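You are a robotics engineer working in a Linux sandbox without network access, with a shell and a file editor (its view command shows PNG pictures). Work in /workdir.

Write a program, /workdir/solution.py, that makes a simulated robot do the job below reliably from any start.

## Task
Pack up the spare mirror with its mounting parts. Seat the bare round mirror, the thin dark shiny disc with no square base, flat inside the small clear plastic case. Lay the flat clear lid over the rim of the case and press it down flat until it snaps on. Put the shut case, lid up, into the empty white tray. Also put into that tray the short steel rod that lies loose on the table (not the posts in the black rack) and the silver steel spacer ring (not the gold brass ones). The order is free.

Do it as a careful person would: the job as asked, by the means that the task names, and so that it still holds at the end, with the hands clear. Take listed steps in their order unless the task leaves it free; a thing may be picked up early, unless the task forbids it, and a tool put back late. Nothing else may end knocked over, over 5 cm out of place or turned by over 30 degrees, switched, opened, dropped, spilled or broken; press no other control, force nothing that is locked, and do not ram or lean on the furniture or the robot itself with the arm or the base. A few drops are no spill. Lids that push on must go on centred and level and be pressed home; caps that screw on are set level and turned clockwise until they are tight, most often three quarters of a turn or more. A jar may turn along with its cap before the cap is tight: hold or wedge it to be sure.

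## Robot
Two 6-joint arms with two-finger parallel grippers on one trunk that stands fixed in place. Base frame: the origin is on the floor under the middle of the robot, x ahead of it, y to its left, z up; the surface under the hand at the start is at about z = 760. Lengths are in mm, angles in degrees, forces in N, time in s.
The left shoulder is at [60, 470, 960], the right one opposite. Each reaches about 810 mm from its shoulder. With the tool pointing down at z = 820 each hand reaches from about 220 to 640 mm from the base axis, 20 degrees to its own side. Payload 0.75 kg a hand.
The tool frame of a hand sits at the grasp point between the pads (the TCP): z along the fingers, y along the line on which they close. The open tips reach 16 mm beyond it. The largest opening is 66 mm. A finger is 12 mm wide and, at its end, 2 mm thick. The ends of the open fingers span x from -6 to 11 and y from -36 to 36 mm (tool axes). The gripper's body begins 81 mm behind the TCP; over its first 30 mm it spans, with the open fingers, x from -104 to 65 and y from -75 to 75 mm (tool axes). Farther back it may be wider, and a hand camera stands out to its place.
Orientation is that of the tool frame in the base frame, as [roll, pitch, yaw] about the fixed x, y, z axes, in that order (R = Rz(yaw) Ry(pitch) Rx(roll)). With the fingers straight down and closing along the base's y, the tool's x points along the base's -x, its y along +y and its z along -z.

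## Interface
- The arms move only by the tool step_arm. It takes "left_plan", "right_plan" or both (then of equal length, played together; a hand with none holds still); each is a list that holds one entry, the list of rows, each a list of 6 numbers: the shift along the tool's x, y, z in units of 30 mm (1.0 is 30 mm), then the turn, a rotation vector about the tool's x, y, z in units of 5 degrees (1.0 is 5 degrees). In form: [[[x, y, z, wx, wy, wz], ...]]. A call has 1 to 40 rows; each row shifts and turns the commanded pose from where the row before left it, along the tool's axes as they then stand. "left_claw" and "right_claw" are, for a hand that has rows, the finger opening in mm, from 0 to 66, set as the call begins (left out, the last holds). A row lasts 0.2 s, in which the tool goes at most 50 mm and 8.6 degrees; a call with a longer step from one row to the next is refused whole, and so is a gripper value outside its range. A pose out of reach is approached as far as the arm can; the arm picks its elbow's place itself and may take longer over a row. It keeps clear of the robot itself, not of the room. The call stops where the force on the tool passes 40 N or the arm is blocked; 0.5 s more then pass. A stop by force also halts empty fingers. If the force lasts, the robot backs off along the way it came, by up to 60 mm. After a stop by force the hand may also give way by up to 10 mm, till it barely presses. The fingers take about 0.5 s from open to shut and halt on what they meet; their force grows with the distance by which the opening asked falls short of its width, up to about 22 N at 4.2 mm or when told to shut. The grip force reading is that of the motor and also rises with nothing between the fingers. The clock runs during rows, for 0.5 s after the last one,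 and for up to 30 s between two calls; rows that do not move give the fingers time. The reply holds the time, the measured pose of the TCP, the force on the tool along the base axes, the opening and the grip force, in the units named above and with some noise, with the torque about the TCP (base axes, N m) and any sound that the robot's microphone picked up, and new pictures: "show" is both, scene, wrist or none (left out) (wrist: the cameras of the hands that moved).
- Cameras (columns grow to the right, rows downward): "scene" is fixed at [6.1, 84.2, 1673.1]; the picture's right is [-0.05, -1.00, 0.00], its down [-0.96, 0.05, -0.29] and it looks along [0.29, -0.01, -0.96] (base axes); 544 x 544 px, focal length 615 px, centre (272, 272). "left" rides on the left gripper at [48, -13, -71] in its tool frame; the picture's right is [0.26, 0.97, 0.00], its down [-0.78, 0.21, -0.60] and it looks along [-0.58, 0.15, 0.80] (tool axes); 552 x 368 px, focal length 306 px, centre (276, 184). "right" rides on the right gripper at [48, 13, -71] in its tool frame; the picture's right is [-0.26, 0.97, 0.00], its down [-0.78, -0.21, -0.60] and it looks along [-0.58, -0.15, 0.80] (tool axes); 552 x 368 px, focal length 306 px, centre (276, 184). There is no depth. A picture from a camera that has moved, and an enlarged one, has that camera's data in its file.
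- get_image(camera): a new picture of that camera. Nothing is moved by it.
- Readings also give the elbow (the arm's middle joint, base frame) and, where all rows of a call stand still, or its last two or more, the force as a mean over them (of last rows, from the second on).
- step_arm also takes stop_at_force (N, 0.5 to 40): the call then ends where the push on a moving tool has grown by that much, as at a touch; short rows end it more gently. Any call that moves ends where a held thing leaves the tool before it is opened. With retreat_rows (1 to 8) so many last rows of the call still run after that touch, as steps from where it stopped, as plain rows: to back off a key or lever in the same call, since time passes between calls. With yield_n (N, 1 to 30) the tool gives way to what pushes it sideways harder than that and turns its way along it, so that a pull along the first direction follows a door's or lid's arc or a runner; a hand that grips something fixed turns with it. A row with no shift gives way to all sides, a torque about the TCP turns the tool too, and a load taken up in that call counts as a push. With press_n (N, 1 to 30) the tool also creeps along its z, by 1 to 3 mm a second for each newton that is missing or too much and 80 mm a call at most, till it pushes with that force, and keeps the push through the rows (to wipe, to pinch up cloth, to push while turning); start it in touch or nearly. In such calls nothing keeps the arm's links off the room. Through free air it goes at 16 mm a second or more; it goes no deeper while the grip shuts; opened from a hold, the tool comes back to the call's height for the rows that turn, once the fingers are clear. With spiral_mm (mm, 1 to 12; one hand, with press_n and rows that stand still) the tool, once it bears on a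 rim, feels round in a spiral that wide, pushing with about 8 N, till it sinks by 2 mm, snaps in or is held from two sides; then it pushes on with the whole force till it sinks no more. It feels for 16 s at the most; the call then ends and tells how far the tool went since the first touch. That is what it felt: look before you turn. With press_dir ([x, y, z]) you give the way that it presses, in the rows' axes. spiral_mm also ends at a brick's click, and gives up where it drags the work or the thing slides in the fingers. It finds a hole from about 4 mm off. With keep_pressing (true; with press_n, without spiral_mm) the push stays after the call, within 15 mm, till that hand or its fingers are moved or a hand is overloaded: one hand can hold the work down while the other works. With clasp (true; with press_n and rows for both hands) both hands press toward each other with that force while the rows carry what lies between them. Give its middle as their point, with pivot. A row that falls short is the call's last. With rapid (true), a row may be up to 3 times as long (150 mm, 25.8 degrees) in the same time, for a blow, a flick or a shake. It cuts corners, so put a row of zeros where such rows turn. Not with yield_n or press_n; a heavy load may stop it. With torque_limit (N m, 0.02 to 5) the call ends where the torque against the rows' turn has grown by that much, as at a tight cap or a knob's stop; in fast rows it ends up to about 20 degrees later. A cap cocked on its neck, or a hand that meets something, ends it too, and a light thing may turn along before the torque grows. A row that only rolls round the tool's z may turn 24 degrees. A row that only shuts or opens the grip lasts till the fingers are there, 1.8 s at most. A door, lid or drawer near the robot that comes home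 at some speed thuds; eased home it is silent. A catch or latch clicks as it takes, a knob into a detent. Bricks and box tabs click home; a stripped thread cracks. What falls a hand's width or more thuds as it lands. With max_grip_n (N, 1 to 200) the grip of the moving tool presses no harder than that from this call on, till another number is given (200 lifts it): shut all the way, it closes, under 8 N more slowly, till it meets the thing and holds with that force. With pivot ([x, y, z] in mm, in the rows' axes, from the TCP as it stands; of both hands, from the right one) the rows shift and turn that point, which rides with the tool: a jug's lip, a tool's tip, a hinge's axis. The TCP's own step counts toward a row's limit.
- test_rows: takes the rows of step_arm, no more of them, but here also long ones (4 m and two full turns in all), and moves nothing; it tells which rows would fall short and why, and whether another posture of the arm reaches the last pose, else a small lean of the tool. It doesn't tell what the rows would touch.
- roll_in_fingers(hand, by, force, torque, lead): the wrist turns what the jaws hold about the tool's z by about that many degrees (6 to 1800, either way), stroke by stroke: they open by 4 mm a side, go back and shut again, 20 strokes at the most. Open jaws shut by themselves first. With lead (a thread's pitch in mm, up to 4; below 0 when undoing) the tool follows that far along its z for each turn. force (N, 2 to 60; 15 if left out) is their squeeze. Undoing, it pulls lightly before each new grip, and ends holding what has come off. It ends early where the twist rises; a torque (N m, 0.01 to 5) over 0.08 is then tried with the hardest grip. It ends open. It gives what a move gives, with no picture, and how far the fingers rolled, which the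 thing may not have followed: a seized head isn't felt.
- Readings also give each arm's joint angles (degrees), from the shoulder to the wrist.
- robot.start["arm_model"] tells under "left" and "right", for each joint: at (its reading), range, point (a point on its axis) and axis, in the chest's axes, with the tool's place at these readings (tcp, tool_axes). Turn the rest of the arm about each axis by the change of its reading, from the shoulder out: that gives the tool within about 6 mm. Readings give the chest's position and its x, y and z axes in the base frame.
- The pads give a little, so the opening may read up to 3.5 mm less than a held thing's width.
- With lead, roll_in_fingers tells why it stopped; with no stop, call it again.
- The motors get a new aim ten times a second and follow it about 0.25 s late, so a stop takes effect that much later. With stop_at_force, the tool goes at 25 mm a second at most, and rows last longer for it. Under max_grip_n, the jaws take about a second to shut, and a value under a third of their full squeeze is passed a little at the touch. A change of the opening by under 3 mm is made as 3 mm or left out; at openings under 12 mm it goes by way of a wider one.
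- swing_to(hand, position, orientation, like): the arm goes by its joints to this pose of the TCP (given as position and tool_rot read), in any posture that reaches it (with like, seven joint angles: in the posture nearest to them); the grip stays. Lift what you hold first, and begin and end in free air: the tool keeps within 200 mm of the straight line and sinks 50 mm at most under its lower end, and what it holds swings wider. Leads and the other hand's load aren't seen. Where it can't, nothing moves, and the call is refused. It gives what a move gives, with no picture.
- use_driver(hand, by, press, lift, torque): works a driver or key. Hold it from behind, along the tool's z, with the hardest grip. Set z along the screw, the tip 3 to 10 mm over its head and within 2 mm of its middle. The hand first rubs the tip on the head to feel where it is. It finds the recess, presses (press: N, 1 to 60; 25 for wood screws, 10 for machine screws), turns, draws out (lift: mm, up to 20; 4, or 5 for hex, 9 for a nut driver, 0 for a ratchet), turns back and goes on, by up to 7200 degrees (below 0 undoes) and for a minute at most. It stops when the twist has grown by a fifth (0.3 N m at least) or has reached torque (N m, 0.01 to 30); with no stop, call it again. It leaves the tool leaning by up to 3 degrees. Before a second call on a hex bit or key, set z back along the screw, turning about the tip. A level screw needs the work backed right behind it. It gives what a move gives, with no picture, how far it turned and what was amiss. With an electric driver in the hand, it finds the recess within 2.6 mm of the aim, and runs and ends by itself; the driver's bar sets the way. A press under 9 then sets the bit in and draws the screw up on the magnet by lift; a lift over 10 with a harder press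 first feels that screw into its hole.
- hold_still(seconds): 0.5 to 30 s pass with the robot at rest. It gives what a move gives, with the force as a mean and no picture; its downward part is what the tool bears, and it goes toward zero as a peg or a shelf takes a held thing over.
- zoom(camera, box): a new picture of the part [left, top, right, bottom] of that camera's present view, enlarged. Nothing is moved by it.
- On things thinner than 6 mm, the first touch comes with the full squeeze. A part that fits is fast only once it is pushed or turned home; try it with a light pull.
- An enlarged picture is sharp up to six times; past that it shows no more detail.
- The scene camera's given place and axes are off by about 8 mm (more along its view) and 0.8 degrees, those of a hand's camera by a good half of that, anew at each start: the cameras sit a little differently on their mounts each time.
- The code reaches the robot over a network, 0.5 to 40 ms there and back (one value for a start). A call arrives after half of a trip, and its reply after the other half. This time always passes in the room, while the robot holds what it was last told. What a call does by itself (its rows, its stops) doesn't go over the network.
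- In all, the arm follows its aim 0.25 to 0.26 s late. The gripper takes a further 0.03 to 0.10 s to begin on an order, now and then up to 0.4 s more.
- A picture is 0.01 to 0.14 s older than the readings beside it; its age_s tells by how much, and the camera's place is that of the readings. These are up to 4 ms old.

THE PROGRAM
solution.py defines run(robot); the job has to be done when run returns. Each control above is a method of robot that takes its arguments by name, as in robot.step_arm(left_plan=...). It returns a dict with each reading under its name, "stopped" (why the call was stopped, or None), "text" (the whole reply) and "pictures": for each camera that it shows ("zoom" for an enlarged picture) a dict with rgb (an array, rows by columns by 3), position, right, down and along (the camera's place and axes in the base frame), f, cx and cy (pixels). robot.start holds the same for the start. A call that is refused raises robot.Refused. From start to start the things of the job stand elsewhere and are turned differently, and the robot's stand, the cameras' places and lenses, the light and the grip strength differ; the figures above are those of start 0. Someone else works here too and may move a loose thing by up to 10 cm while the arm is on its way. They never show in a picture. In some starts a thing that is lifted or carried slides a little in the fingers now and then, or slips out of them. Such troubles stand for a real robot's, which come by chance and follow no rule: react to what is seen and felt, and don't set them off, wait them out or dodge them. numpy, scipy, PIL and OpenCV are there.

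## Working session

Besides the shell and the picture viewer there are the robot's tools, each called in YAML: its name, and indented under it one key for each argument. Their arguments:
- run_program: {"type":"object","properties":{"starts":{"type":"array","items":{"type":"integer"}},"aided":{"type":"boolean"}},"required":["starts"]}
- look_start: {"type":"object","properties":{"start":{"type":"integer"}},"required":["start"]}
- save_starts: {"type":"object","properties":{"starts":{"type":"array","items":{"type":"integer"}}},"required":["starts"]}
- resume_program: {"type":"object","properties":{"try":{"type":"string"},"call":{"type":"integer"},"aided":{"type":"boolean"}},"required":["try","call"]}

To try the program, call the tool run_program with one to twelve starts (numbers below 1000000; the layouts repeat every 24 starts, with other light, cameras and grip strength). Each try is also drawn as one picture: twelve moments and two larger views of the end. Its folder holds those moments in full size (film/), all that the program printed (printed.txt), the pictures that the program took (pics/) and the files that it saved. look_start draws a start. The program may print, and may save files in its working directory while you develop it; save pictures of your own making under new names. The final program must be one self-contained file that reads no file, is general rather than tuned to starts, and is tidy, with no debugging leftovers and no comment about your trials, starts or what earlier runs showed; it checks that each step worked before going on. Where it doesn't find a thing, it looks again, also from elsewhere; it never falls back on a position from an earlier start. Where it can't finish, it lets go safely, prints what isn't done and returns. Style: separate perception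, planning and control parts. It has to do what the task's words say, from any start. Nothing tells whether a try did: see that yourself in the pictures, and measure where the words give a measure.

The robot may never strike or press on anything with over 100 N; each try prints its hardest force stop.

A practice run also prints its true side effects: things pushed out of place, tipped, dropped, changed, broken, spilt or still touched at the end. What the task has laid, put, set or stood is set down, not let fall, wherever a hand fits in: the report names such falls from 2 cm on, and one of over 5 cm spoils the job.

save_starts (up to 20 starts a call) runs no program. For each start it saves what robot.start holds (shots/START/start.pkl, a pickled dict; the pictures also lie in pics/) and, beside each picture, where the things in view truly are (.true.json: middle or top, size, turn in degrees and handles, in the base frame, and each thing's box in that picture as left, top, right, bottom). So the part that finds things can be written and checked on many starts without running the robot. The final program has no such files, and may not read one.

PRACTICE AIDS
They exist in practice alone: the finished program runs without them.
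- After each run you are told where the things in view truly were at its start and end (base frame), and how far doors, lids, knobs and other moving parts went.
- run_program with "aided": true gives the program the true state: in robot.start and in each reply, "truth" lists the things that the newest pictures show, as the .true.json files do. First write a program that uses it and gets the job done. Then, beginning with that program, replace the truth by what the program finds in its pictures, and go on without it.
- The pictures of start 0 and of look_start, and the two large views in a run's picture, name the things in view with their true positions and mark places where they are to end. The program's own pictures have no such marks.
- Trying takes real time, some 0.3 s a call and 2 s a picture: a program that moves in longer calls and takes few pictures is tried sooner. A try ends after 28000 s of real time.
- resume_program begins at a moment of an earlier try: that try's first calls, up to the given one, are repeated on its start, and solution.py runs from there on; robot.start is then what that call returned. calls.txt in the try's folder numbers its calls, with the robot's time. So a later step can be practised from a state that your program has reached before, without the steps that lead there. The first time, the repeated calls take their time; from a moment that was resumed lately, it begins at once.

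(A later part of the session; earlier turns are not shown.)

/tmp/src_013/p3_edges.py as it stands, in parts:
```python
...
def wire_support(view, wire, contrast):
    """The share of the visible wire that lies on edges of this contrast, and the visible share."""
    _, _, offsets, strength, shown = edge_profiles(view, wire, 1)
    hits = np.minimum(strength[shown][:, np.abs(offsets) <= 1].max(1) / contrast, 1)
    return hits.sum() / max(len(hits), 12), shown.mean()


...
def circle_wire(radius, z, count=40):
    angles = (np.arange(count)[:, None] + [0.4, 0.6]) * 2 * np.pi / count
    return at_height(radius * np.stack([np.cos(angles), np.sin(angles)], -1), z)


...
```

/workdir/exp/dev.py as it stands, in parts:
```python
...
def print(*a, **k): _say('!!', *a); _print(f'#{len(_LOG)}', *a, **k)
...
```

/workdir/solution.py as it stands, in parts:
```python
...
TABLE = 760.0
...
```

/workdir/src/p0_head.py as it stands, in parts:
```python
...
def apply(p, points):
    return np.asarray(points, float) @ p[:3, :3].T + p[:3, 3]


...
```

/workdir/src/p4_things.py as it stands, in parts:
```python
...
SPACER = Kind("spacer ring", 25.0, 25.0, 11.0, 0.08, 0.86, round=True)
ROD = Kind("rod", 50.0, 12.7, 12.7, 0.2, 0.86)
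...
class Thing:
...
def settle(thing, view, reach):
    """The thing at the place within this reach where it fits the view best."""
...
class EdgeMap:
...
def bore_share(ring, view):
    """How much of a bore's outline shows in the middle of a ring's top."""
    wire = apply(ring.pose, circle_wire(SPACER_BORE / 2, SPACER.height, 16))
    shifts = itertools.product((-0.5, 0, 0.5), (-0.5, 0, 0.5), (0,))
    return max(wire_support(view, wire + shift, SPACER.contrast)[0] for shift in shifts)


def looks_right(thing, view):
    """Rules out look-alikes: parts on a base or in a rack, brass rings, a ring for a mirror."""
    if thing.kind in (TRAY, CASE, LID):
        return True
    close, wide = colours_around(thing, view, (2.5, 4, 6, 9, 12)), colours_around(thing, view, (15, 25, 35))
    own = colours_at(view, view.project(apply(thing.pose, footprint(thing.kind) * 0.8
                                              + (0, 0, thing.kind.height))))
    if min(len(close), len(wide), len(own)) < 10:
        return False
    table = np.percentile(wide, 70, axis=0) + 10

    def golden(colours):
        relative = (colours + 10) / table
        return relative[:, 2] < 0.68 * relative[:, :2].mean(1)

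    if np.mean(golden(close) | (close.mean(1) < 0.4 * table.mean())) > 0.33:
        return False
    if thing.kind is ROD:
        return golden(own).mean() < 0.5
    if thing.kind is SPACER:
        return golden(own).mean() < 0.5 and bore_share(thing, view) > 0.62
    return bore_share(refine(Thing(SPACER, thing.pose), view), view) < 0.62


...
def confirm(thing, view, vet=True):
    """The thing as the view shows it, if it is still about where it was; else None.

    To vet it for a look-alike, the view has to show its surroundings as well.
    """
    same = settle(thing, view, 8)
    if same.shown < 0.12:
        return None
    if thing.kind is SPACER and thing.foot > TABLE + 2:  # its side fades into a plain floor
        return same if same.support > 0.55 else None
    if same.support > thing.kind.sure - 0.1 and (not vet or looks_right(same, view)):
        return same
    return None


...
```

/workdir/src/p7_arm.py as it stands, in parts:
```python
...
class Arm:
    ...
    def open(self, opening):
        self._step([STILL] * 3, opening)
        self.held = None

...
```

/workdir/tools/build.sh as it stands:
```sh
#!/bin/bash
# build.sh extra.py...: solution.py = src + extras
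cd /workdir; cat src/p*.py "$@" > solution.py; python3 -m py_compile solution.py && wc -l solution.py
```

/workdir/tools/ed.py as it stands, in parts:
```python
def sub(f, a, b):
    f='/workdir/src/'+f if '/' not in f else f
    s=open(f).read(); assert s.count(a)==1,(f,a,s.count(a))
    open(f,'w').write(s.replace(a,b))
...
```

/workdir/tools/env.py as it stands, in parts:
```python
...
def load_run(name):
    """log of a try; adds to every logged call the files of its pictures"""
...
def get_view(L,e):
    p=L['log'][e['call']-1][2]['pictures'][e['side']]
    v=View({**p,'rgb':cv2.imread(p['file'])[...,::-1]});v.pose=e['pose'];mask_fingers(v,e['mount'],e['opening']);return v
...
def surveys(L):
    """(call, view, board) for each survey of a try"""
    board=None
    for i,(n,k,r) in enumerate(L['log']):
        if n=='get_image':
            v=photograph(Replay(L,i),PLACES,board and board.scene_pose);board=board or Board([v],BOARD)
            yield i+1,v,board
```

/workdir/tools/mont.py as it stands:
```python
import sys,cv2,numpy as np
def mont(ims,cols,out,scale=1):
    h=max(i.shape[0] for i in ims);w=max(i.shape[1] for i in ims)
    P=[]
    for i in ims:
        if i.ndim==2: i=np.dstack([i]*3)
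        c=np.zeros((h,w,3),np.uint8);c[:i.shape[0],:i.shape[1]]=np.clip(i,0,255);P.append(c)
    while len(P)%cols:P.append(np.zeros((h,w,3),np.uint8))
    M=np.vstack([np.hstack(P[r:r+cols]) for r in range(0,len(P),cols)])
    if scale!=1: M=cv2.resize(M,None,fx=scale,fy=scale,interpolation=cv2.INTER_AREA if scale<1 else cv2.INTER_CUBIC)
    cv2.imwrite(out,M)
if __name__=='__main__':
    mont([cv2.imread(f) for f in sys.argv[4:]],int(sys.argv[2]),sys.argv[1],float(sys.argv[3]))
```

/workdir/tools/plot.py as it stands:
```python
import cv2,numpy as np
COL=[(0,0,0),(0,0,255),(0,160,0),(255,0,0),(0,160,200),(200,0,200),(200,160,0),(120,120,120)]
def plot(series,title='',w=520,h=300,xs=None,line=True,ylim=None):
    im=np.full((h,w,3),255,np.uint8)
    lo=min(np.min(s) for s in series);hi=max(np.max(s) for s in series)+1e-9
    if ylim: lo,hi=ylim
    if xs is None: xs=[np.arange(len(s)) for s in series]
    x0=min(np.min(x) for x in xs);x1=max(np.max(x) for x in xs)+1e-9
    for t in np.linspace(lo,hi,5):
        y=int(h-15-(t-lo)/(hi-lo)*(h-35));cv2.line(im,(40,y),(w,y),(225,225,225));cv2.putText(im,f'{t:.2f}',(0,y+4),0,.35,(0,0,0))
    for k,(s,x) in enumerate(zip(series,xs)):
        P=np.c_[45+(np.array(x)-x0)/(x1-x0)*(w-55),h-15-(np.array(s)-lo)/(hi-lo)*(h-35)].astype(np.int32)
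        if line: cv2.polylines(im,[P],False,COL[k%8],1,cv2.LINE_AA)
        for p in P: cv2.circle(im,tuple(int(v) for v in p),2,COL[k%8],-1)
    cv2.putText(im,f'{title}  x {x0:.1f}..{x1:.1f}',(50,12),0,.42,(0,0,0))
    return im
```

```bash
cd /workdir && cat src/p6_plan.py src/p7_arm.py; cat tools/ed.py tools/env.py
```

```text
# --------------------------------------------------------------------------------------
# Planning: which arm takes a thing, how, and where exactly it goes
# --------------------------------------------------------------------------------------

@dataclass(frozen=True)
class Grip:
    """A way to hold a kind of thing."""
    tip: float  # height of the fingertips over its foot
    opening: float  # on the way down to it
    release: float  # on letting go
    force: float
    back: float = 0.0  # how far the hand stands back from the middle
    turn: float = 0.0  # zero where the fingers close across its width
    cost: float = 0.0


# The hand camera has to see both ends of the lid. A rod along a wall is taken by its ends.
GRIPS = {MIRROR: [Grip(1.8, 42, 33, 15)], SPACER: [Grip(3.5, 42, 34, 20)],
         LID: [Grip(2.4, 66, 64, 12, back=7)], CASE: [Grip(7.0, 66, 60, 14)],
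         ROD: [Grip(3.0, 30, 22, 20)] + [Grip(3.0, 66, 60, 20, back, 90 * DEG, 20 + abs(back))
                                         for back in (0, 4, -4)]}
LEANS = np.array([0, -8, 8, -16]) * DEG  # about the line on which the fingers close
LID_REST = 20.3  # the foot of a lid that lies on the case, over that of the case
CARRY = TABLE + 40  # underside of a carried thing: over all else, yet low in case it slips
STRAY = 100.0  # how far someone may have moved a thing
SHARED = 562.0  # within this of both shoulders, either arm works with ease
EASY = 12.0  # a plan that costs more is worth a detour by way of the shared zone


@dataclass(frozen=True, eq=False)
class Plan:
    side: str
    grasp: np.ndarray  # the hand's pose in the thing's frame
    cost: float


def penalty(value, soft, hard, weight):
    """Nothing up to `soft`, rising to `weight` at `hard`, and infinite beyond."""
    share = np.maximum((value - soft) / (hard - soft), 0)
    return np.where(share > 1, np.inf, weight * share ** 2)


def spread(poses, points):
    return np.einsum("nij,pj->npi", poses[:, :3, :3], points) + poses[:, None, :3, 3]


def finger_points(opening):
    """Points on the fingers, and on the line along which their tips close."""
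    sections = np.array([finger_section(opening, side, height)
                         for side in (-1, 1) for height in range(0, 29, 4)])
    outlines = np.concatenate([sections, (sections + np.roll(sections, 1, 1)) / 2])
    return np.vstack([*outlines, [(0, y, 0) for y in np.arange(-opening / 2, opening / 2, 2)]])


def clearance(points, obstacles):
    """How near each set of points comes to the things, or their walls, that reach up to it."""
    least = np.full(len(points), 50.0)
    for other in obstacles:
        gap, share = other.distance(points[..., :2]), (points[..., 2] - other.foot) / other.kind.height
        if other.kind in WALL:
            gap = np.maximum(gap, -gap - WALL[other.kind] - TAPER[other.kind] * (1 - share))
        least = np.minimum(least, np.where(share < 1.1, gap, 50).min(1))
    return least


def is_in(thing, container):
    """True if a thing's whole footprint lies within the container."""
    return bool(container.distance(apply(thing.pose, footprint(thing.kind))[:, :2]).max() < 0)


def riders(kind, things):
    """The kinds of the things that move along with this one, itself included."""
    if kind not in FLOOR or kind not in things:
        return [kind]
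    base = things[kind]
    return [other.kind for other in things.values()
            if other is base or (other.foot > base.foot + 1 and base.distance(other.xy) < 0)]


def apart_from(kind, things):
    """The things that stay where they are when this one is moved."""
    return [other for other in things.values() if other.kind not in riders(kind, things)]


def grasps(kind, grip):
    """The hand's poses for a grip: turned about the vertical, and leaning to gain reach."""
    turns = grip.turn + np.arange(0, 360, 15 if kind.round else 180) * DEG
    return np.array([pose(rot_z(turn), (0, 0, grip.tip + 4 * abs(lean)))
                     @ pose(rot([0, lean, 0]), (-grip.back, 0, 0))
                     for turn in turns for lean in LEANS])


def grip_of(kind, grasp):
    """The grip that goes with this pose of the hand in a thing's frame."""
    return max(GRIPS[kind], key=lambda grip: abs(np.cos(heading(grasp) - grip.turn)))


class Planner:
    """Weighs hand poses and resting places by reach, view and room."""
    BODY = at_height(Grid((-62, -75), (108, 76), 24).points().reshape(-1, 2), 98)

    def __init__(self, errors, clutter, front):
        self.errors, self.front = errors, front
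        self.chains = {side: error.chain for side, error in errors.items()}
        self.clutter = cKDTree(np.vstack([clutter, [(1e4, 0)]]))

    def _crowding(self, points, reach):
        """The share of each set of points that is near things which are not of the job."""
        return np.mean(self.clutter.query(points[..., :2], distance_upper_bound=reach)[0] < reach, 1)

    def reaches(self, side, hand):
        """True if the arm can take up this pose down at the table."""
        joints = self.errors[side].joints_for(hand)
        return (joints is not None
                and apply(self.chains[side].forward(joints)[0], KNUCKLES)[:, 0].min() > TRUNK_FRONT)

    def _ranked(self, side, hands, costs, count):
        """The indices of the cheapest hand poses that the arm reaches."""
        order = np.argsort(costs, kind="stable")[:60]
        return list(itertools.islice(
            (k for k in order if np.isfinite(costs[k]) and self.reaches(side, hands[k])), count))

    def hand_cost(self, side, hands, opening, obstacles):
        chain = self.chains[side]
        wrist = spread(hands, chain.wrist[None])[:, 0] - chain.shoulder
        reach = np.linalg.norm(wrist, axis=1)
        roll = wrap(heading(hands) - np.arctan2(wrist[:, 1], wrist[:, 0]))
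        cost = (penalty(reach, 528, 586, 14) + penalty(-reach, -260, -170, 8)
                + penalty(np.abs(roll), 120 * DEG, 158 * DEG, 4)
                + penalty(np.abs(heading(hands)), 45 * DEG, 181 * DEG, 8)
                + penalty(TRUNK_FRONT - spread(hands, KNUCKLES)[..., 0].min(1), -16, 14, 10)
                + 300 * (1 - hands[:, 2, 2]))
        usable = np.isfinite(cost)
        fingers = spread(hands[usable], finger_points(opening))
        cost[usable] += (penalty(-clearance(fingers, obstacles), -12, -0.5, 8)
                         + 4 * self._crowding(fingers[:, ::9], 18)
                         + 10 * self._crowding(spread(hands[usable], self.BODY), 25))
        return cost

    def _table_cost(self, kind, poses, obstacles):
        """How badly these poses on the bare table suit a thing."""
        points = spread(poses, footprint(kind))
        cost = (penalty(-clearance(points, obstacles), -25, -3, 6) + 30 * self._crowding(points[:, ::5], 22)
                + penalty(self.front - points[..., 0].min(1), -40, -12, 4))
        for other in obstacles:
            cost[other.distance(poses[:, :2, 3]) < 0] = np.inf
        return cost

    def goals(self, kind, base, things):
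        """Poses at which a thing could be set down on this base, and their costs.

        With no base, they lie on the table where both arms reach.
        """
        turns = np.arange(0, 360, 15 if kind.round else 30 if base is None else 90) * DEG
        obstacles = apart_from(kind, things)
        if base is None:
            frame, places = np.eye(4), at_height(Grid((230, -90), (400, 91), 15).points(), TABLE)
        elif kind is LID:
            seats = [pose(rot_z(turn), (0, 0, LID_REST)) for turn in (0, np.pi)]
            return things[CASE].pose @ seats, np.zeros(2)
        elif base is CASE:
            frame, places = things[CASE].pose, at_height([(0, 0)], FLOOR[CASE])
        else:
            along, across = ((28, 33), (0, 4)) if kind is CASE else ((24, 32, 40), (17, 23, 29))
            places = [(a * x, b * y) for x in along for y in across for a in (-1, 1) for b in (-1, 1)]
            frame, places = things[TRAY].pose, at_height(np.unique(places, axis=0), FLOOR[TRAY])
        poses = frame @ [pose(rot_z(turn), place) for place in places.reshape(-1, 3) for turn in turns]
        if base is None:
            cost = self._table_cost(kind, poses, obstacles)
            for chain in self.chains.values():
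                reach = np.linalg.norm(poses[:, :2, 3] - chain.shoulder[:2], axis=1)
                cost += penalty(reach, 510, SHARED - 8, 3)
        else:
            cost = penalty(-clearance(spread(poses, footprint(kind)), obstacles), -12, -3, 6)
        if base is TRAY:
            ends = (poses[:, :3, 3] - frame[:3, 3]) @ frame[:3, 0]
            for other in obstacles:
                if other.kind in (ROD, SPACER) and kind is not CASE and is_in(other, things[TRAY]):
                    cost += 4 * (ends * apply(inverse(frame), other.pose[:3, 3])[0] < 0)
        best = np.argsort(cost, kind="stable")[:500]
        best = best[np.isfinite(cost[best])]
        return poses[best], cost[best]

    def _best_place(self, side, kind, grasp, poses, cost, things):
        """The best of these poses for a thing that is held like this, and its whole cost."""
        obstacles = [other for other in apart_from(kind, things) if (kind, other.kind) != (LID, CASE)]
        cost = cost + self.hand_cost(side, poses @ grasp, grip_of(kind, grasp).release, obstacles)
        for k in self._ranked(side, poses @ grasp, cost, 1):
            return poses[k], float(cost[k])
        return None, np.inf

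    def best_goal(self, side, kind, grasp, base, things, near=None):
        """Where to set down a thing that is held like this; it rather keeps to the pose `near`."""
        poses, cost = self.goals(kind, base, things)
        if near is not None:
            cost = cost + np.minimum(np.linalg.norm(poses[:, :2, 3] - near[:2, 3], axis=1) / 4
                                     + np.abs(wrap(heading(poses) - heading(near))) / (8 * DEG), 2)
        return self._best_place(side, kind, grasp, poses, cost, things)[0]

    def transfer(self, kind, base, things, avoid=()):
        """The cheapest way to take a thing to this base; its cost is infinite if there is none.

        `avoid` lists hand poses that have been tried in vain.
        """
        thing, best = things[kind], Plan("", np.eye(4), np.inf)
        poses, goal_cost = self.goals(kind, base, things)
        obstacles = [other for other in apart_from(kind, things)
                     if not (other.kind is CASE and kind is LID and thing.foot > TABLE + 10)]
        for grip, side in itertools.product(GRIPS[kind], self.chains):
            options = grasps(kind, grip)
            hands, leans = thing.pose @ options, np.resize(LEANS, len(options))
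            costs = grip.cost + self.hand_cost(side, hands, grip.opening, obstacles)
            for hand in avoid:
                costs += 2.5 * ((np.linalg.norm(hands[:, :2, 3] - hand[:2, 3], axis=1) < 25)
                                & (np.abs(wrap(heading(hands) - heading(hand))) < 40 * DEG))
            for lean in LEANS:
                hopeful = np.where((leans == lean) & (costs < best.cost), costs, np.inf)
                for k in self._ranked(side, hands, hopeful, 1 if kind.round else 2):
                    cost = costs[k] + self._best_place(side, kind, options[k], poses, goal_cost, things)[1]
                    if cost < best.cost:
                        best = Plan(side, options[k], cost)
        return best

    def refuge(self, side, load, grasp, things, astray):
        """A place on the table for a held thing, best out of the range of one that is `astray`."""
        kind = load.kind
        places = at_height(Grid((235, -300), (420, 330), 20).points().reshape(-1, 2), TABLE)
        poses = np.array([pose(rot_z(load.yaw + turn), place) for place in places for turn in (0, -0.6, 0.6)])
        cost = (self._table_cost(kind, poses, apart_from(kind, things))
                + np.linalg.norm(poses[:, :2, 3] - load.xy, axis=1) / 100)
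        if astray is not None:
            cost += np.maximum(STRAY + kind.length / 2 - astray.distance(poses[:, :2, 3]), 0) / 8
        return self._best_place(side, kind, grasp, poses, cost, things)[0]

    def standpoints(self, side, kind, goal, grasp, base, things, view, mount):
        """Poses for a held thing near its goal, from which the camera shows the base past it.

        `view` tells which part of the camera's picture the fingers and the thing leave free.
        """
        offsets = at_height(Grid((-144, -108), (49, 109), 12).points().reshape(-1, 2), 0)
        offsets = offsets @ rot_z(heading(goal @ grasp)).T
        poses = np.array([pose(goal[:3, :3], (*goal[:2, 3], CARRY) + offset) for offset in offsets])
        rim = box_wire(base.kind.length, base.kind.width, base.kind.height, 5, 3.0)
        lengthwise, rim = np.abs(rim[:, 1, 0] - rim[:, 0, 0]) > 0.1, apply(base.pose, rim.mean(1))
        merit = []
        for camera in poses @ grasp @ mount:
            shown = (view.shows(view.project(rim, camera), 12)
                     & view.shows(view.project(rim - (0, 0, 8), camera)))
            sharpness = shown * (120 / np.linalg.norm(rim - camera[:3, 3], axis=1)) ** 2
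            merit.append(min(sharpness[lengthwise].sum(), sharpness[~lengthwise].sum()))
        below = spread(poses, footprint(kind)) * (1, 1, 0) + (0, 0, TABLE)
        cost = (40 / (np.array(merit) + 1) + np.linalg.norm(offsets, axis=1) / 80
                + self.hand_cost(side, poses @ grasp, kind.width, []) / 2
                + 30 * self._crowding(below[:, ::5], 22) + 8 * (below[..., 0].min(1) < self.front + 10))
        if kind is LID:  # what lies under it shows through and blurs its outline
            for other in things.values():
                cost += {LID: 0, CASE: 10}.get(other.kind, 3) * (other.distance(below[..., :2]).min(1) < 8)
        ranked = []
        while len(ranked) < 3 and np.isfinite(cost).any():
            ranked.append(poses[cost.argmin()])
            cost[np.linalg.norm(offsets - offsets[cost.argmin()], axis=1) < 30] = np.inf
        return ranked

    def lookout(self, place):
        """The side and the pose of a hand that looks over the table from this place, or None."""
        hands = np.array([pose(rot_z(turn), place) for turn in np.arange(-40, 41, 20) * DEG])
        costs = {side: self.hand_cost(side, hands, 66, []) + np.abs(heading(hands)) for side in self.chains}
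        side = min(costs, key=lambda side: costs[side].min())
        return (side, hands[costs[side].argmin()]) if np.isfinite(costs[side]).any() else None

    def is_shared(self, thing):
        """True if both arms work on this thing with ease."""
        return all(np.linalg.norm(thing.xy - chain.shoulder[:2]) < SHARED for chain in self.chains.values())


# --------------------------------------------------------------------------------------
# Control: one arm
# --------------------------------------------------------------------------------------

STILL = [0.0] * 6


class Arm:
    """Moves a hand to true poses, against the joints' friction and the readings' errors."""
    FRICTION = DEG * np.array([0.13, 1.2, 0.38, 0.13, 0.22, 0.24])  # a joint trails its aim by this
    STIFFNESS = 1000 * np.array([300, 300, 550, 70, 70, 70])  # N mm for each radian that it gives

    def __init__(self, robot, side):
        self.robot, self.side = robot, side
        self.chain = Chain(robot.start, side)
        self.error = PoseError(self.chain)
        self.mount = None  # the camera's pose in the hand's frame
        self.held = None  # what the fingers hold, in the hand's frame
        self.slack = np.zeros(6)  # how far each joint's aim leads it now
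        self.strain = np.zeros(6)  # and how much farther, where the last move was held up
        self.snapped = False  # whether a snap has been heard since the last grip
        self._read(robot.start)

    def _read(self, reply):
        side = self.side
        turn = Rotation.from_euler("xyz", reply[f"{side}_tool_rot"], degrees=True).as_matrix()
        self.reading = pose(turn, reply[f"{side}_position"]) @ HAND_IN_TOOL
        rough = DEG * np.array(reply[f"{side}_joint angles"])[self.chain.used]
        fine = self.chain.solve(self.reading, rough)
        self.joints = rough if fine is None else fine
        self.opening, self.force = reply[f"{side}_width"], np.array(reply[f"{side}_force"])

    def _step(self, rows, opening=None, **options):
        if opening is not None:
            options[f"{self.side}_claw"] = float(np.clip(opening, 0, 66))
        try:
            reply = self.robot.step_arm(**{f"{self.side}_plan": [rows]}, **options)
        except self.robot.Refused as refusal:
            raise Trouble(f"the {self.side} arm refused a move: {refusal}") from refusal
        self._read(reply)
        self.snapped |= "snap" in str(reply.get("heard"))
        return reply

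    @property
    def pose(self):
        """Where the hand truly is, as far as is known."""
        return nudged(self.reading, self.error.twist(self.joints))

    @property
    def load(self):
        """The held thing, in the base frame."""
        return Thing(self.held.kind, self.pose @ self.held.pose)

    def is_holding(self):
        """True if the fingers stand as far apart as what they are to hold."""
        if self.held is None:
            return False
        endwise = abs(self.held.pose[1, 0]) > 0.7
        return -4.5 < self.opening - (self.held.kind.length if endwise else self.held.kind.width) < 2.5

    def _line(self, start, end, speed):
        """Joint angles along a straight line of the hand, eased at both ends."""
        a, b = self.chain.forward(start)[0], self.chain.forward(end)[0]
        shift = b[:3, 3] - a[:3, 3]
        size = max(np.linalg.norm(shift) / speed, np.abs(end - start).max() / (7 * DEG))
        errors = self.error.twist(start)[:3], self.error.twist(end)[:3]
        path = []
        for share in (1 - np.cos(np.linspace(0, np.pi, int(1.6 * size) + 3)[1:])) / 2:
            rough = start + share * (end - start)
            bow = (1 - share) * errors[0] + share * errors[1] - self.error.twist(rough)[:3]
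            turn = self.chain.forward(rough)[0][:3, :3]
            fine = self.chain.solve(pose(turn, a[:3, 3] + share * shift + bow), rough)
            path.append(fine if fine is not None and self.chain.allows(fine) else rough)
        return path

    def _led(self, path):
        """Aims that lead each joint along the path by its friction, and the last directions."""
        lead, turned, anchor = self.slack, np.zeros(6), path[0]
        aims = [path[0] + lead]
        for before, after in zip(path, path[1:]):
            moving = np.abs(after - anchor) > 0.03 * DEG
            turned = np.where(moving, np.sign(after - anchor), turned)
            anchor = np.where(moving, after, anchor)
            lead = np.where(moving, turned * self.FRICTION, lead)
            if np.abs(before + lead - aims[-1]).max() > 0.5 * DEG:
                aims.append(before + lead)
            aims.append(after + lead)
        return aims, turned

    def _rows(self, aims):
        """Rows that take the commanded pose through these aims."""
        tools = [self.chain.forward(aim)[0] @ inverse(HAND_IN_TOOL) for aim in aims]
        rows = []
        for start, end in zip(tools, tools[1:]):
            whole = twist_between(start, end)
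            count = 1 + int(max(np.linalg.norm(whole[:3]) / 46, np.linalg.norm(whole[3:]) / (8.2 * DEG)))
            for k in range(count):
                step = inverse(nudged(start, whole * k / count)) @ nudged(start, whole * (k + 1) / count)
                rows.append(np.r_[step[:3, 3] / 30, rotvec(step[:3, :3]) / (5 * DEG)].tolist())
        return rows

    def move(self, *targets, speed=35.0, opening=None):
        """Goes in straight lines through these poses, at up to `speed` mm a row."""
        path = [self.joints]
        for target in targets:
            joints = self.error.joints_for(target)
            if joints is None:
                raise Trouble(f"the {self.side} arm cannot reach {target[:3, 3].round()}")
            path += self._line(path[-1], joints, speed)
        aims, turned = self._led(path)
        rows = self._rows(aims)
        for first in range(0, len(rows), 40):
            stopped = self._step(rows[first:first + 40], opening)["stopped"]
            if stopped:
                self.slack = np.zeros(6)
                raise Trouble(f"the {self.side} arm was stopped: {stopped}")
        slack = np.clip(aims[-1] - self.joints, -self.FRICTION, self.FRICTION)
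        self.strain = aims[-1] - self.joints - slack
        went = (turned != 0) & (np.abs(self.joints - path[0]) > 0.03 * DEG)
        self.slack = slack + 0.7 * went * (turned * self.FRICTION - slack)

    def lower(self, target):
        """Goes down to a pose in short steps, until it is there or rests on something."""
        pushes = []
        for level in (4.5, 4.5, 2, 2, 0, 0, 0, 0):
            off = self.pose[:3, 3] - target[:3, 3]
            if off[2] < level + 0.6 and np.linalg.norm(off[:2]) < (1.3 if level else 2):
                continue
            height = np.clip(off[2], 0, level)
            self.move(raised(target, height), speed=5)
            pushes.append(self.force[2])
            lag = self.pose[2, 3] - target[2, 3] - height
            if lag > 0.7 and pushes[-1] > np.clip(pushes[0], 3, 15) + 7:
                aim = self.joints + self.slack
                self._step(self._rows([aim + self.strain, aim]))
                self.strain = np.zeros(6)
                return
        if np.linalg.norm(self.pose[:3, 3] - target[:3, 3]) > 5:
            raise Trouble(f"the {self.side} hand does not get down to {target[:3, 3].round()}")

    def rise(self, height, speed=15):
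        """Goes straight up until the fingertips are about this high."""
        for _ in range(3):
            if self.pose[2, 3] < height - 5:
                self.move(raised(self.pose, height - self.pose[2, 3]), speed=speed)

    def open(self, opening):
        self._step([STILL] * 3, opening)
        self.held = None

    def grip(self, force):
        self._step([STILL] * 6, 0, max_grip_n=force)
        self.snapped = False

    def press(self, forces):
        """Presses straight down with these forces in turn until something snaps; then eases off.

        The joints give unequally, so each is led by its own share of the load. Else the hand
        would also push outward.
        """
        rest, levers = self.joints, -self.chain.forward(self.joints)[1][2]
        lead = np.where(np.abs(levers) > 50, np.sign(levers) * self.FRICTION, self.slack)
        aims = [rest + self.slack + self.strain]
        for force in forces:
            aims.append(rest + lead + force * levers / self.STIFFNESS)
            stopped = self._step(self._rows(aims[-2:]) + [STILL])["stopped"]
            if stopped or self.snapped:
                break
        self._step([STILL] if stopped else self._rows([aims[-1], (aims[-1] + rest) / 2, rest]))
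        self.slack = self.strain = np.zeros(6)

    def look(self, board):
        """A picture of the hand camera, which also tells where the hand truly is.

        Returns None until the camera has seen its own fingers and the table's holes.
        """
        view = View(self._step([STILL], show="wrist")["pictures"][self.side])
        if self.mount is None:
            self.mount = find_mount(view, inverse(self.reading) @ view.pose, self.opening)
        if self.mount is None:
            return None
        view.pose = self.pose @ self.mount
        mask_fingers(view, self.mount, self.opening)
        if board.locate(view, min(14, 2 + self.error.doubt(self.joints))):
            self.error.add(self.joints, view.pose @ inverse(self.mount))
            view.pose = self.pose @ self.mount
        return view if self.error.fixes else None
def sub(f, a, b):
    f='/workdir/src/'+f if '/' not in f else f
    s=open(f).read(); assert s.count(a)==1,(f,a,s.count(a))
    open(f,'w').write(s.replace(a,b))
def between(f, a, b, new):
    """replace from the start of a up to the start of b (b=None: the end)"""
    f='/workdir/src/'+f if '/' not in f else f
    s=open(f).read(); assert s.count(a)==1,(f,a,s.count(a)); i=s.index(a); j=len(s) if b is None else s.index(b,i+1)
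    open(f,'w').write(s[:i]+new+s[j:])
import glob,sys,pickle,json,time
sys.path.insert(0,'/workdir/tools')
from plot import plot
from mont import mont
for _f in sorted(glob.glob('/workdir/src/p*.py')): exec(compile(open(_f).read(),_f,'exec'))
np.set_printoptions(precision=2,suppress=True,linewidth=200)
def bgr(im): return np.ascontiguousarray(np.clip(im,0,255).astype(np.uint8)[...,::-1])
def dots(im,P,col=(0,255,0),r=1):
    for p in np.reshape(P,(-1,2)):
        if np.all(np.abs(p)<5000): cv2.circle(im,(int(round(p[0]*8)),int(round(p[1]*8))),int(r*8),col,-1,cv2.LINE_AA,3)
    return im
def read_pose(r,h): return pose(Rotation.from_euler('xyz',r[h+'_tool_rot'],degrees=True).as_matrix(),r[h+'_position'])
def crop(v,wire,size=340,pad=1.25,gamma=True,col=(0,255,0)):
    px=v.project(wire).mean(1);c=(px.min(0)+px.max(0))/2;h=max((px.max(0)-px.min(0)).max()/2*pad,10)
    k=size/(2*h);M=np.array([[k,0,size/2-k*c[0]],[0,k,size/2-k*c[1]]])
    im=cv2.warpAffine(v.rgb,M,(size,size),flags=cv2.INTER_CUBIC)
    if gamma:
        lo,hi=np.percentile(im,[1,99.5]);im=(im-lo*.7)/(hi-lo*.7+1)*255
    return dots(bgr(im),px@M[:,:2].T+M[:,2],col,r=1)
NAMES={'round mirror':'MIRROR','clear optics case':'CASE','optics case lid':'LID','steel post':'ROD','steel spacer':'SPACER','drying tray':'TRAY'}
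def truths(lst):
    out={}
    for e in lst:
        if 'centre' in e and e['name'] in NAMES:
            k=globals()[NAMES[e['name']]];out[k]=lying(k,e['centre'][:2],(e['yaw']+(90 if k is ROD else 0))*DEG,e['foot_top_z'][0])
    return out
def layout(n):
    out={}
    for m in (n%24,n%24+24):
        for c in('scene','left','right'):
            try: out.update(truths(json.load(open(f'/workdir/shots/{m}/pics/000_{c}.true.json'))['things']))
            except OSError: pass
    return out
KN={k.name:k for k in KINDS}
def load_run(name):
    """log of a try; adds to every logged call the files of its pictures"""
    d=glob.glob(f'/workdir/runs/{name}*')[0];L=pickle.load(open(d+'/log.pkl','rb'))
    files=sorted((f for f in glob.glob(d+'/pics/*.png') if not f.split('/')[-1].startswith('000')),key=lambda f:(int(f.split('/')[-1].split('_')[0]),f));it=iter(files)
    for n,k,r in L['log']:
        for c,p in r['pictures'].items():
            p['file']=next(it);assert p['file'].endswith(c+'.png'),(p['file'],c)
    L['dir']=d
    return L
def get_view(L,e):
    p=L['log'][e['call']-1][2]['pictures'][e['side']]
    v=View({**p,'rgb':cv2.imread(p['file'])[...,::-1]});v.pose=e['pose'];mask_fingers(v,e['mount'],e['opening']);return v
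def true_things(r):
    return {NAMES[e['name']]:e for e in (r.get('truth') or []) if e['name'] in NAMES and 'centre' in e}
def frame_of(L):
    """2D rigid map board frame -> base frame, from things at rest that were seen"""
    A,B=[],[]
    for e in L['views']:
        if e.get('ok') and e['kind'] not in('tray',):
            k=KN[e['kind']];t=true_things(L['log'][e['call']-1][2]).get([n for n in NAMES.values() if globals()[n] is k][0])
            if t: A.append(e['thing'][:2,3]);B.append(t['centre'][:2])
    A,B=np.array(A)@[1,1j],np.array(B)@[1,1j];w=np.ones(len(A))
    for _ in range(5):
        a,b=np.average(A,weights=w),np.average(B,weights=w);s=(w*(B-b)*np.conj(A-a)).sum()/(w*abs(A-a)**2).sum();w=1/(0.5+abs((A-a)*s+b-B)**2)
    return (lambda p:(p[0]+1j*p[1]-a)*s+b),s
def kname(k): return [n for n in NAMES.values() if globals()[n] is k][0]
class Replay:
    """a robot that gives back the logged scene pictures from a call on"""
    def __init__(s,L,i): s.L,s.i=L,i
    def _next(s,**k):
        r=s.L['log'][s.i][2];s.i+=1
        return {'pictures':{c:{**p,'rgb':cv2.imread(p['file'])[...,::-1]} for c,p in r['pictures'].items()}}
    get_image=zoom=_next
PLACES=Grid((200, -260), (541, 441), 20).points().reshape(-1, 2)
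def surveys(L):
    """(call, view, board) for each survey of a try"""
    board=None
    for i,(n,k,r) in enumerate(L['log']):
        if n=='get_image':
            v=photograph(Replay(L,i),PLACES,board and board.scene_pose);board=board or Board([v],BOARD)
            yield i+1,v,board
```

```bash
cd /workdir && cat > /tmp/e1.py <<'EOF'
exec(open('/workdir/tools/ed.py').read())
sub('p4_things.py','''    if thing.kind is SPACER:
        return golden(own).mean() < 0.5 and bore_share(thing, view) > 0.62
''','''    if thing.kind is SPACER:
        pattern = wire_support(view, apply(thing.pose, circle_wire(8, SPACER.height, 24)), 0.2)[0]
        return golden(own).mean() < 0.5 and bore_share(thing, view) > 0.62 and pattern < 0.38
''')
sub('p4_things.py','''    """Rules out look-alikes: parts on a base or in a rack, brass rings, a ring for a mirror."""''',
'''    """Rules out look-alikes: parts on a base or in a rack, brass rings, print, a ring for a mirror."""''')
sub('p4_things.py','''    same = settle(thing, view, 8)
    if same.shown < 0.12:
''','''    same = settle(thing, view, 8)
    if thing.kind is ROD:  # its gloss can pass for its side
        near = settle(thing, view, 2)
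        same = near if near.support > same.support - 0.05 else same
    if same.shown < 0.12:
''')
EOF
python3 /tmp/e1.py && cat exp/dev.py exp/wall.py && cat /tmp/a3.py; ls runs; cat tools/cmp.py; ls tools exp
```

```text
# ---- DEV recorder ----
import pickle, time, traceback
_LOG, _VIEWS, _TRACE = [], [], []
_run = run
np.set_printoptions(precision=1, suppress=True, linewidth=200)
def _say(*a): _TRACE.append(f'#{len(_LOG)} ' + ' '.join(str(x) for x in a))
_print = print
def print(*a, **k): _say('!!', *a); _print(f'#{len(_LOG)}', *a, **k)
def _ps(p): return f'({p[0,3]:.1f},{p[1,3]:.1f},{p[2,3]:.1f} y{heading(p)/DEG:.1f} t{np.arccos(min(1,p[2,2]))/DEG:.1f})'
class _Rec:
    def __init__(s, r): s._r = r; s.start = r.start; s.Refused = r.Refused
    def __getattr__(s, n):
        def f(**k):
            r = getattr(s._r, n)(**k)
            d = {a: b for a, b in r.items() if a != 'pictures'}
            d['pictures'] = {c: {a: b for a, b in p.items() if a != 'rgb'} for c, p in r.get('pictures', {}).items()}
            _LOG.append((n, k, d))
            if n == 'step_arm':
                h = 'left' if 'left_plan' in k else 'right'
                extra = {a: b for a, b in r.items() if a not in ('t', 'text', 'pictures', 'truth', 'stops so far') and not a.startswith(('left', 'right', 'chest')) and b}
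                if extra or _PRESSING: _say('  ', extra, k.get('press_n', ''), 'F', r[h + '_force'], 'p', r[h + '_position'])
            return r
        return f
def _wrap(cls, name, after):
    old = getattr(cls, name)
    def new(self, *a, **k):
        before = dict(getattr(self, 'things', {}))
        out = old(self, *a, **k); after(self, out, before, *a); return out
    setattr(cls, name, new)
def _after_glance(j, ok, before, arm, kind, *a):
    t, o = j.things[kind], before[kind]
    _say(f'  {arm.side[0]} sees {kind.name}:', f'{_ps(t.pose)} {"kept" if t is o else "moved"} {np.linalg.norm(t.xy-o.xy):.1f} s{t.support:.2f} v{t.shown:.2f}' if ok else 'NO', 'hand', _ps(arm.pose), '' if arm.located else 'UNLOCATED')
    _VIEWS[-1].update(kind=kind.name, ok=ok, thing=t.pose, before=o.pose)
def _after_look(arm, v, before, board):
    arm.located = bool(arm.error.fixes) and arm.error.fixes[-1][0] is arm.joints
    if v is None: _say('look failed', arm.mount is None)
    _VIEWS.append(dict(call=len(_LOG), side=arm.side, pose=v and v.pose, mount=arm.mount, opening=arm.opening, located=arm.located, held0=arm.held and arm.held.pose,
                       load=arm.held and (arm.held.kind.name, arm.load.pose)))
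def _after_jlook(j, v, before, arm):
    if arm.held is not None:
        _VIEWS[-1].update(load=(arm.held.kind.name, arm.load.pose))
        _say('  held', arm.held.kind.name, _ps(arm.held.pose), f'w{arm.opening:.1f}', '' if arm.located else 'UNLOCATED')
def _after_spot(j, ok, b, kind, edges, *a):
    _say(f'  spot {kind.name}:', f'{_ps(j.things[kind].pose)} s{j.things[kind].support:.2f}' if ok else 'NO')
    _SPOTS.append(dict(call=len(_LOG), kind=kind.name, ok=ok, thing=ok and j.things[kind].pose, pose=edges.view.pose))
_SPOTS = []
_wrap(Job, 'glance', _after_glance)
_wrap(Job, 'look', _after_jlook)
_wrap(Arm, 'look', _after_look)
_wrap(Job, 'spot', _after_spot)
_wrap(Job, 'plan', lambda j, p, b, kind, base: _say(f'PLAN {kind.name} -> {base and base.name} {p.side} cost {p.cost:.1f}'))
_wrap(Job, 'lifts_case', lambda j, o, b, arm: _say('  lifts_case', o))
_wrap(Arm, 'grip', lambda a, o, b, f: _say(f'  grip w{a.opening:.1f}'))
_PRESSING, _press = [], Arm.press
def _new_press(a, forces):
    _PRESSING.append(1)
    try: _press(a, forces)
    finally: _PRESSING.clear()
Arm.press = _new_press
_MOVES, _move0 = [], Arm.move
def _move(a, *t, **k):
    p0 = a.pose
    _move0(a, *t, **k)
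    _MOVES.append(dict(call=len(_LOG), side=a.side, start=p0, target=t[-1], end=a.pose, held=a.held and a.held.kind.name))
Arm.move, _lower = _move, Arm.lower
def _new_lower(a, T):
    steps = []
    a.move = lambda *t, **k: (_move(a, *t, **k), steps.append(f'{t[-1][2,3]-T[2,3]:.0f}>{a.pose[2,3]-T[2,3]:.1f}/{a.force[2]:.0f}N'))
    try: _lower(a, T)
    finally: del a.move
    _say('  lowered', *steps, 'off', twist_between(T, a.pose) / np.r_[1, 1, 1, DEG, DEG, DEG])
Arm.lower = _new_lower
def _spy(name):
    old = globals()[name]
    def new(thing, view):
        out = old(thing, view); _say(f'  {name} {thing.kind.name}', out)
        if 'kind' not in _VIEWS[-1] or thing.kind is CASE: _VIEWS[-1].update(kind=thing.kind.name, ok=out == (name != 'is_gone'), thing=thing.pose, before=thing.pose)
        return out
    globals()[name] = new
_spy('is_gone'); _spy('is_just_there')
def run(robot):
    try: _run(_Rec(robot))
    except Exception: print(traceback.format_exc())
    _print('calls', len(_LOG), 'pics', sum(len(l[2]['pictures']) for l in _LOG), 'cpu', round(time.process_time()))
    st = {a: b for a, b in robot.start.items() if a != 'pictures'}
    pickle.dump(dict(start=st, log=_LOG, views=_VIEWS, spots=_SPOTS, moves=_MOVES), open('log.pkl', 'wb'))
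    open('trace.txt', 'w').write('\n'.join(_TRACE) + '\n')
def _after_through(j, ok, before, arm):
    t, o = j.things[CASE], before[CASE]
    _say('  through lid', ok, _ps(t.pose), f'moved {np.linalg.norm(t.xy-o.xy):.1f} s{t.support:.2f}')
    _VIEWS[-1].update(kind='case', ok=ok, thing=t.pose, before=o.pose)
_wrap(Job, 'sight_through_lid', _after_through)
# ---- DEV: only rod and spacer; the rod is left along the tray's wall, the spacer on its rim
_DROPPED = set()
_un = Job.undone
Job.undone = lambda j: [p for p in _un(j) if p[1] in (ROD, SPACER)]
_lu = Job.line_up
def _lu2(j, arm, base):
    kind = arm.held.kind
    if kind not in _DROPPED:
        _DROPPED.add(kind)
        rng = np.random.default_rng(int(abs(j.robot.start['right_position'][0] * 1000 + j.robot.start['left_force'][0] * 10)) + KINDS.index(kind))
        tray, opts = j.things[TRAY], []
        for x, y, t in ((0, 1, 0), (0, -1, 0), (1, 0, 90), (-1, 0, 90)):
            gap = 7.0 if kind is ROD else rng.uniform(-7, 7)
            along = rng.uniform(-20, 20)
            for flip in (0, 180):
                p = tray.pose @ pose(rot_z((t + flip) * DEG), (x * (75 + gap) + abs(y) * along, y * (55 + gap) + abs(x) * along, 0))
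                if kind is SPACER: p[:3, :3] = arm.load.pose[:3, :3]
                h = p @ inverse(arm.held.pose)
                c = j.planner.hand_cost(arm.side, h[None], 30, [])[0] + np.linalg.norm(p[:2, 3] - arm.load.xy) / 30
                if j.planner.reaches(arm.side, h): opts.append((c, p))
        p = min(opts, key=lambda o: o[0])[1]
        j.carry(arm, p); j.look(arm)
        if kind is ROD: arm.lower(raised(p, 18) @ inverse(arm.held.pose))
        else: j.carry(arm, p)
        print(f'DROP {kind.name} at 0.00 {arm.load.xy.round()}')
        arm._step([STILL] * 6, kind.width + 6)
        raise Trouble('dropped')
    return _lu(j, arm, base)
Job.line_up = _lu2
exec(open('/workdir/tools/env.py').read())
for s in (24,27,29,32,36,37):
    L=load_run(f'027_start{s}'); tr=open(L['dir']+'/trace.txt').read()
    import re; n=int(re.search(r'#(\d+) !! DROP rod',tr)[1])
    tray=Thing(TRAY,[e for e in L['spots'] if e['kind']=='tray' and e['call']>n][0]['thing'])
    row=f'{s}:'
    for c,v,b in surveys(L):
        if c>n:
            t=find(ROD,EdgeMap(v,WORK_LOW,WORK_HIGH,TABLE+10),b,[tray]); row+=f" scene {t and (t.xy.round(1),round(t.support,2),round(t.shown,2),round(tray.distance(t.xy),1))}"; break
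    print(row); row=''
    for e in [e for e in L['views'] if e['call']>n and e.get('kind')=='rod'][:7]:
        w=get_view(L,e); t0=Thing(ROD,e['before']); w2=past_rim(w,t0,[tray]); t=settle(t0,w2,8)
        row+=f" | {e['call']} {int(e['ok'])}>{int(confirm(t0,w2) is not None)} s{t.support:.2f} v{t.shown:.2f} d{tray.distance(t.xy):.1f}"
    print('  ',row)
L=load_run('027_start37'); ims=[]
for e in L['views']:
    if e['call'] in (63,67):
        w=get_view(L,e); t=settle(lying(SPACER,(527,262.7),0),w,6); ims.append(crop(w,t.edges(w),size=380,pad=3,gamma=False))
        print(t.support,bore_share(t,w),wire_support(w,apply(t.pose,circle_wire(8,11,24)),SPACER.contrast))
mont(ims,4,'/workdir/v/a.png')
020_start20
020_start21
020_start22
020_start23
020_start24
020_start25
020_start26
020_start27
020_start28
020_start29
021_start19
021_start20
021_start22
021_start26
022_start26
022_start30
023_start31
023_start32
023_start33
023_start34
023_start35
023_start36
024_start31
024_start32
024_start34
025_start100
025_start101
025_start102
025_start103
025_start104
025_start105
025_start106
025_start107
025_start96
025_start97
025_start98
025_start99
026_start101
026_start104
027_start24
027_start27
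027_start29
027_start32
027_start36
027_start37
"""cmp.py run [kinds]: estimates against the truth (aided tries)"""
exec(open('/workdir/tools/env.py').read())
L=load_run(sys.argv[1]);M,s=frame_of(L);only=sys.argv[2:]
print('scale',round(abs(s),4),'turn',round(np.angle(s)/DEG,2))
def line(call,tag,k,p):
    t=true_things(L['log'][call-1][2]).get(kname(k))
    if only and not any(o in k.name for o in only): return
    if not t: return
    c=apply(p,[0,0,k.height/2]);d=M(c)-(t['centre'][0]+1j*t['centre'][1]);dy=0 if k.round else wrap(heading(p)+np.angle(s)-(t['yaw']+90*(k is ROD))*DEG,np.pi)/DEG
    print(f"#{call:3d} {tag} {k.name:11s} true {t['centre']} y{t['yaw']:.0f} t{t['tilt']}  err {d.real:5.1f} {d.imag:5.1f} {c[2]-t['centre'][2]:5.1f} y{dy:5.1f} t{np.arccos(min(1,p[2,2]))/DEG:.1f}")
rows=[]
for e in L['views']:
    if e.get('load'): rows.append((e['call'],'held',KN[e['load'][0]],e['load'][1]))
    if e.get('ok'): rows.append((e['call'],'seen',KN[e['kind']],e['thing']))
for e in L.get('spots',[]):
    if e['ok']: rows.append((e['call'],'spot',KN[e['kind']],e['thing']))
for r in sorted(rows,key=lambda r:r[0]): line(*r)
exp:
ctl.py
dev.py
drop.py
e1.py
e2.py
firm.py
kin.py
reach.py
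stiff.py
wall.py

tools:
build.sh
cmp.py
drops.py
ed.py
env.py
mont.py
plot.py
see.py
slips.py
summ.py
```

```bash
cd /workdir && cat > /tmp/r1.py <<'EOF'
exec(open('/workdir/tools/env.py').read())
import os
runs=sorted(os.path.basename(d) for d in glob.glob('/workdir/runs/02[5-7]*'))
ns=nb=nr=0
for name in runs:
    try: L=load_run(name)
    except Exception as ex: print(name,'skip',ex); continue
    row=''
    for e in L['views']:
        if not e.get('ok'): continue
        if e['kind']=='spacer ring' and e['thing'][2,3]<TABLE+2:
            w=get_view(L,e); t=Thing(SPACER,e['thing'])
            pat=wire_support(w, apply(t.pose, circle_wire(8, SPACER.height, 24)), 0.2)[0]; ns+=1
            if pat>0.25: row+=f" sp#{e['call']}:{pat:.2f}"
        if e['kind']=='rod' and e['thing'][2,3]<TABLE+2:
            w=get_view(L,e); t0=Thing(ROD,e['before']); a=settle(t0,w,8); b=settle(t0,w,2); nr+=1
            d=np.linalg.norm(a.xy-b.xy)
            if d>0.7: row+=f" rod#{e['call']}: d{d:.1f} wide {a.support:.2f} near {b.support:.2f}"
    for c,v,b in surveys(L):
        for e in L['spots']:
            if e['kind']=='spacer ring' and e['ok'] and e['thing'][2,3]<TABLE+2 and np.allclose(e['pose'],v.pose):
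                t=Thing(SPACER,e['thing']); pat=wire_support(v, apply(t.pose, circle_wire(8, SPACER.height, 24)), 0.2)[0]; nb+=1
                if pat>0.25: row+=f" scene#{c}:{pat:.2f}"
        break
    print(name,row,flush=True)
print(ns,nb,nr)
EOF
python3 /tmp/r1.py
```

```text
025_start100 
025_start101 
025_start102 
025_start103  rod#163: d5.3 wide 0.99 near 0.55
025_start104 
025_start105  rod#165: d5.0 wide 0.97 near 0.47
025_start106 
025_start107 
025_start96 
025_start97  rod#146: d4.7 wide 1.00 near 0.42
025_start98 
025_start99 
026_start101 
026_start104 
027_start24 
027_start27 
027_start29 
027_start32  rod#90: d1.7 wide 0.79 near 0.73
027_start36 
027_start37  sp#67:0.54 rod#181: d5.3 wide 0.91 near 0.49
51 29 63
```

```bash
cd /workdir && rm -rf runs/020_* runs/021_* && tools/build.sh exp/dev.py exp/wall.py
```

```text
2075 solution.py
```

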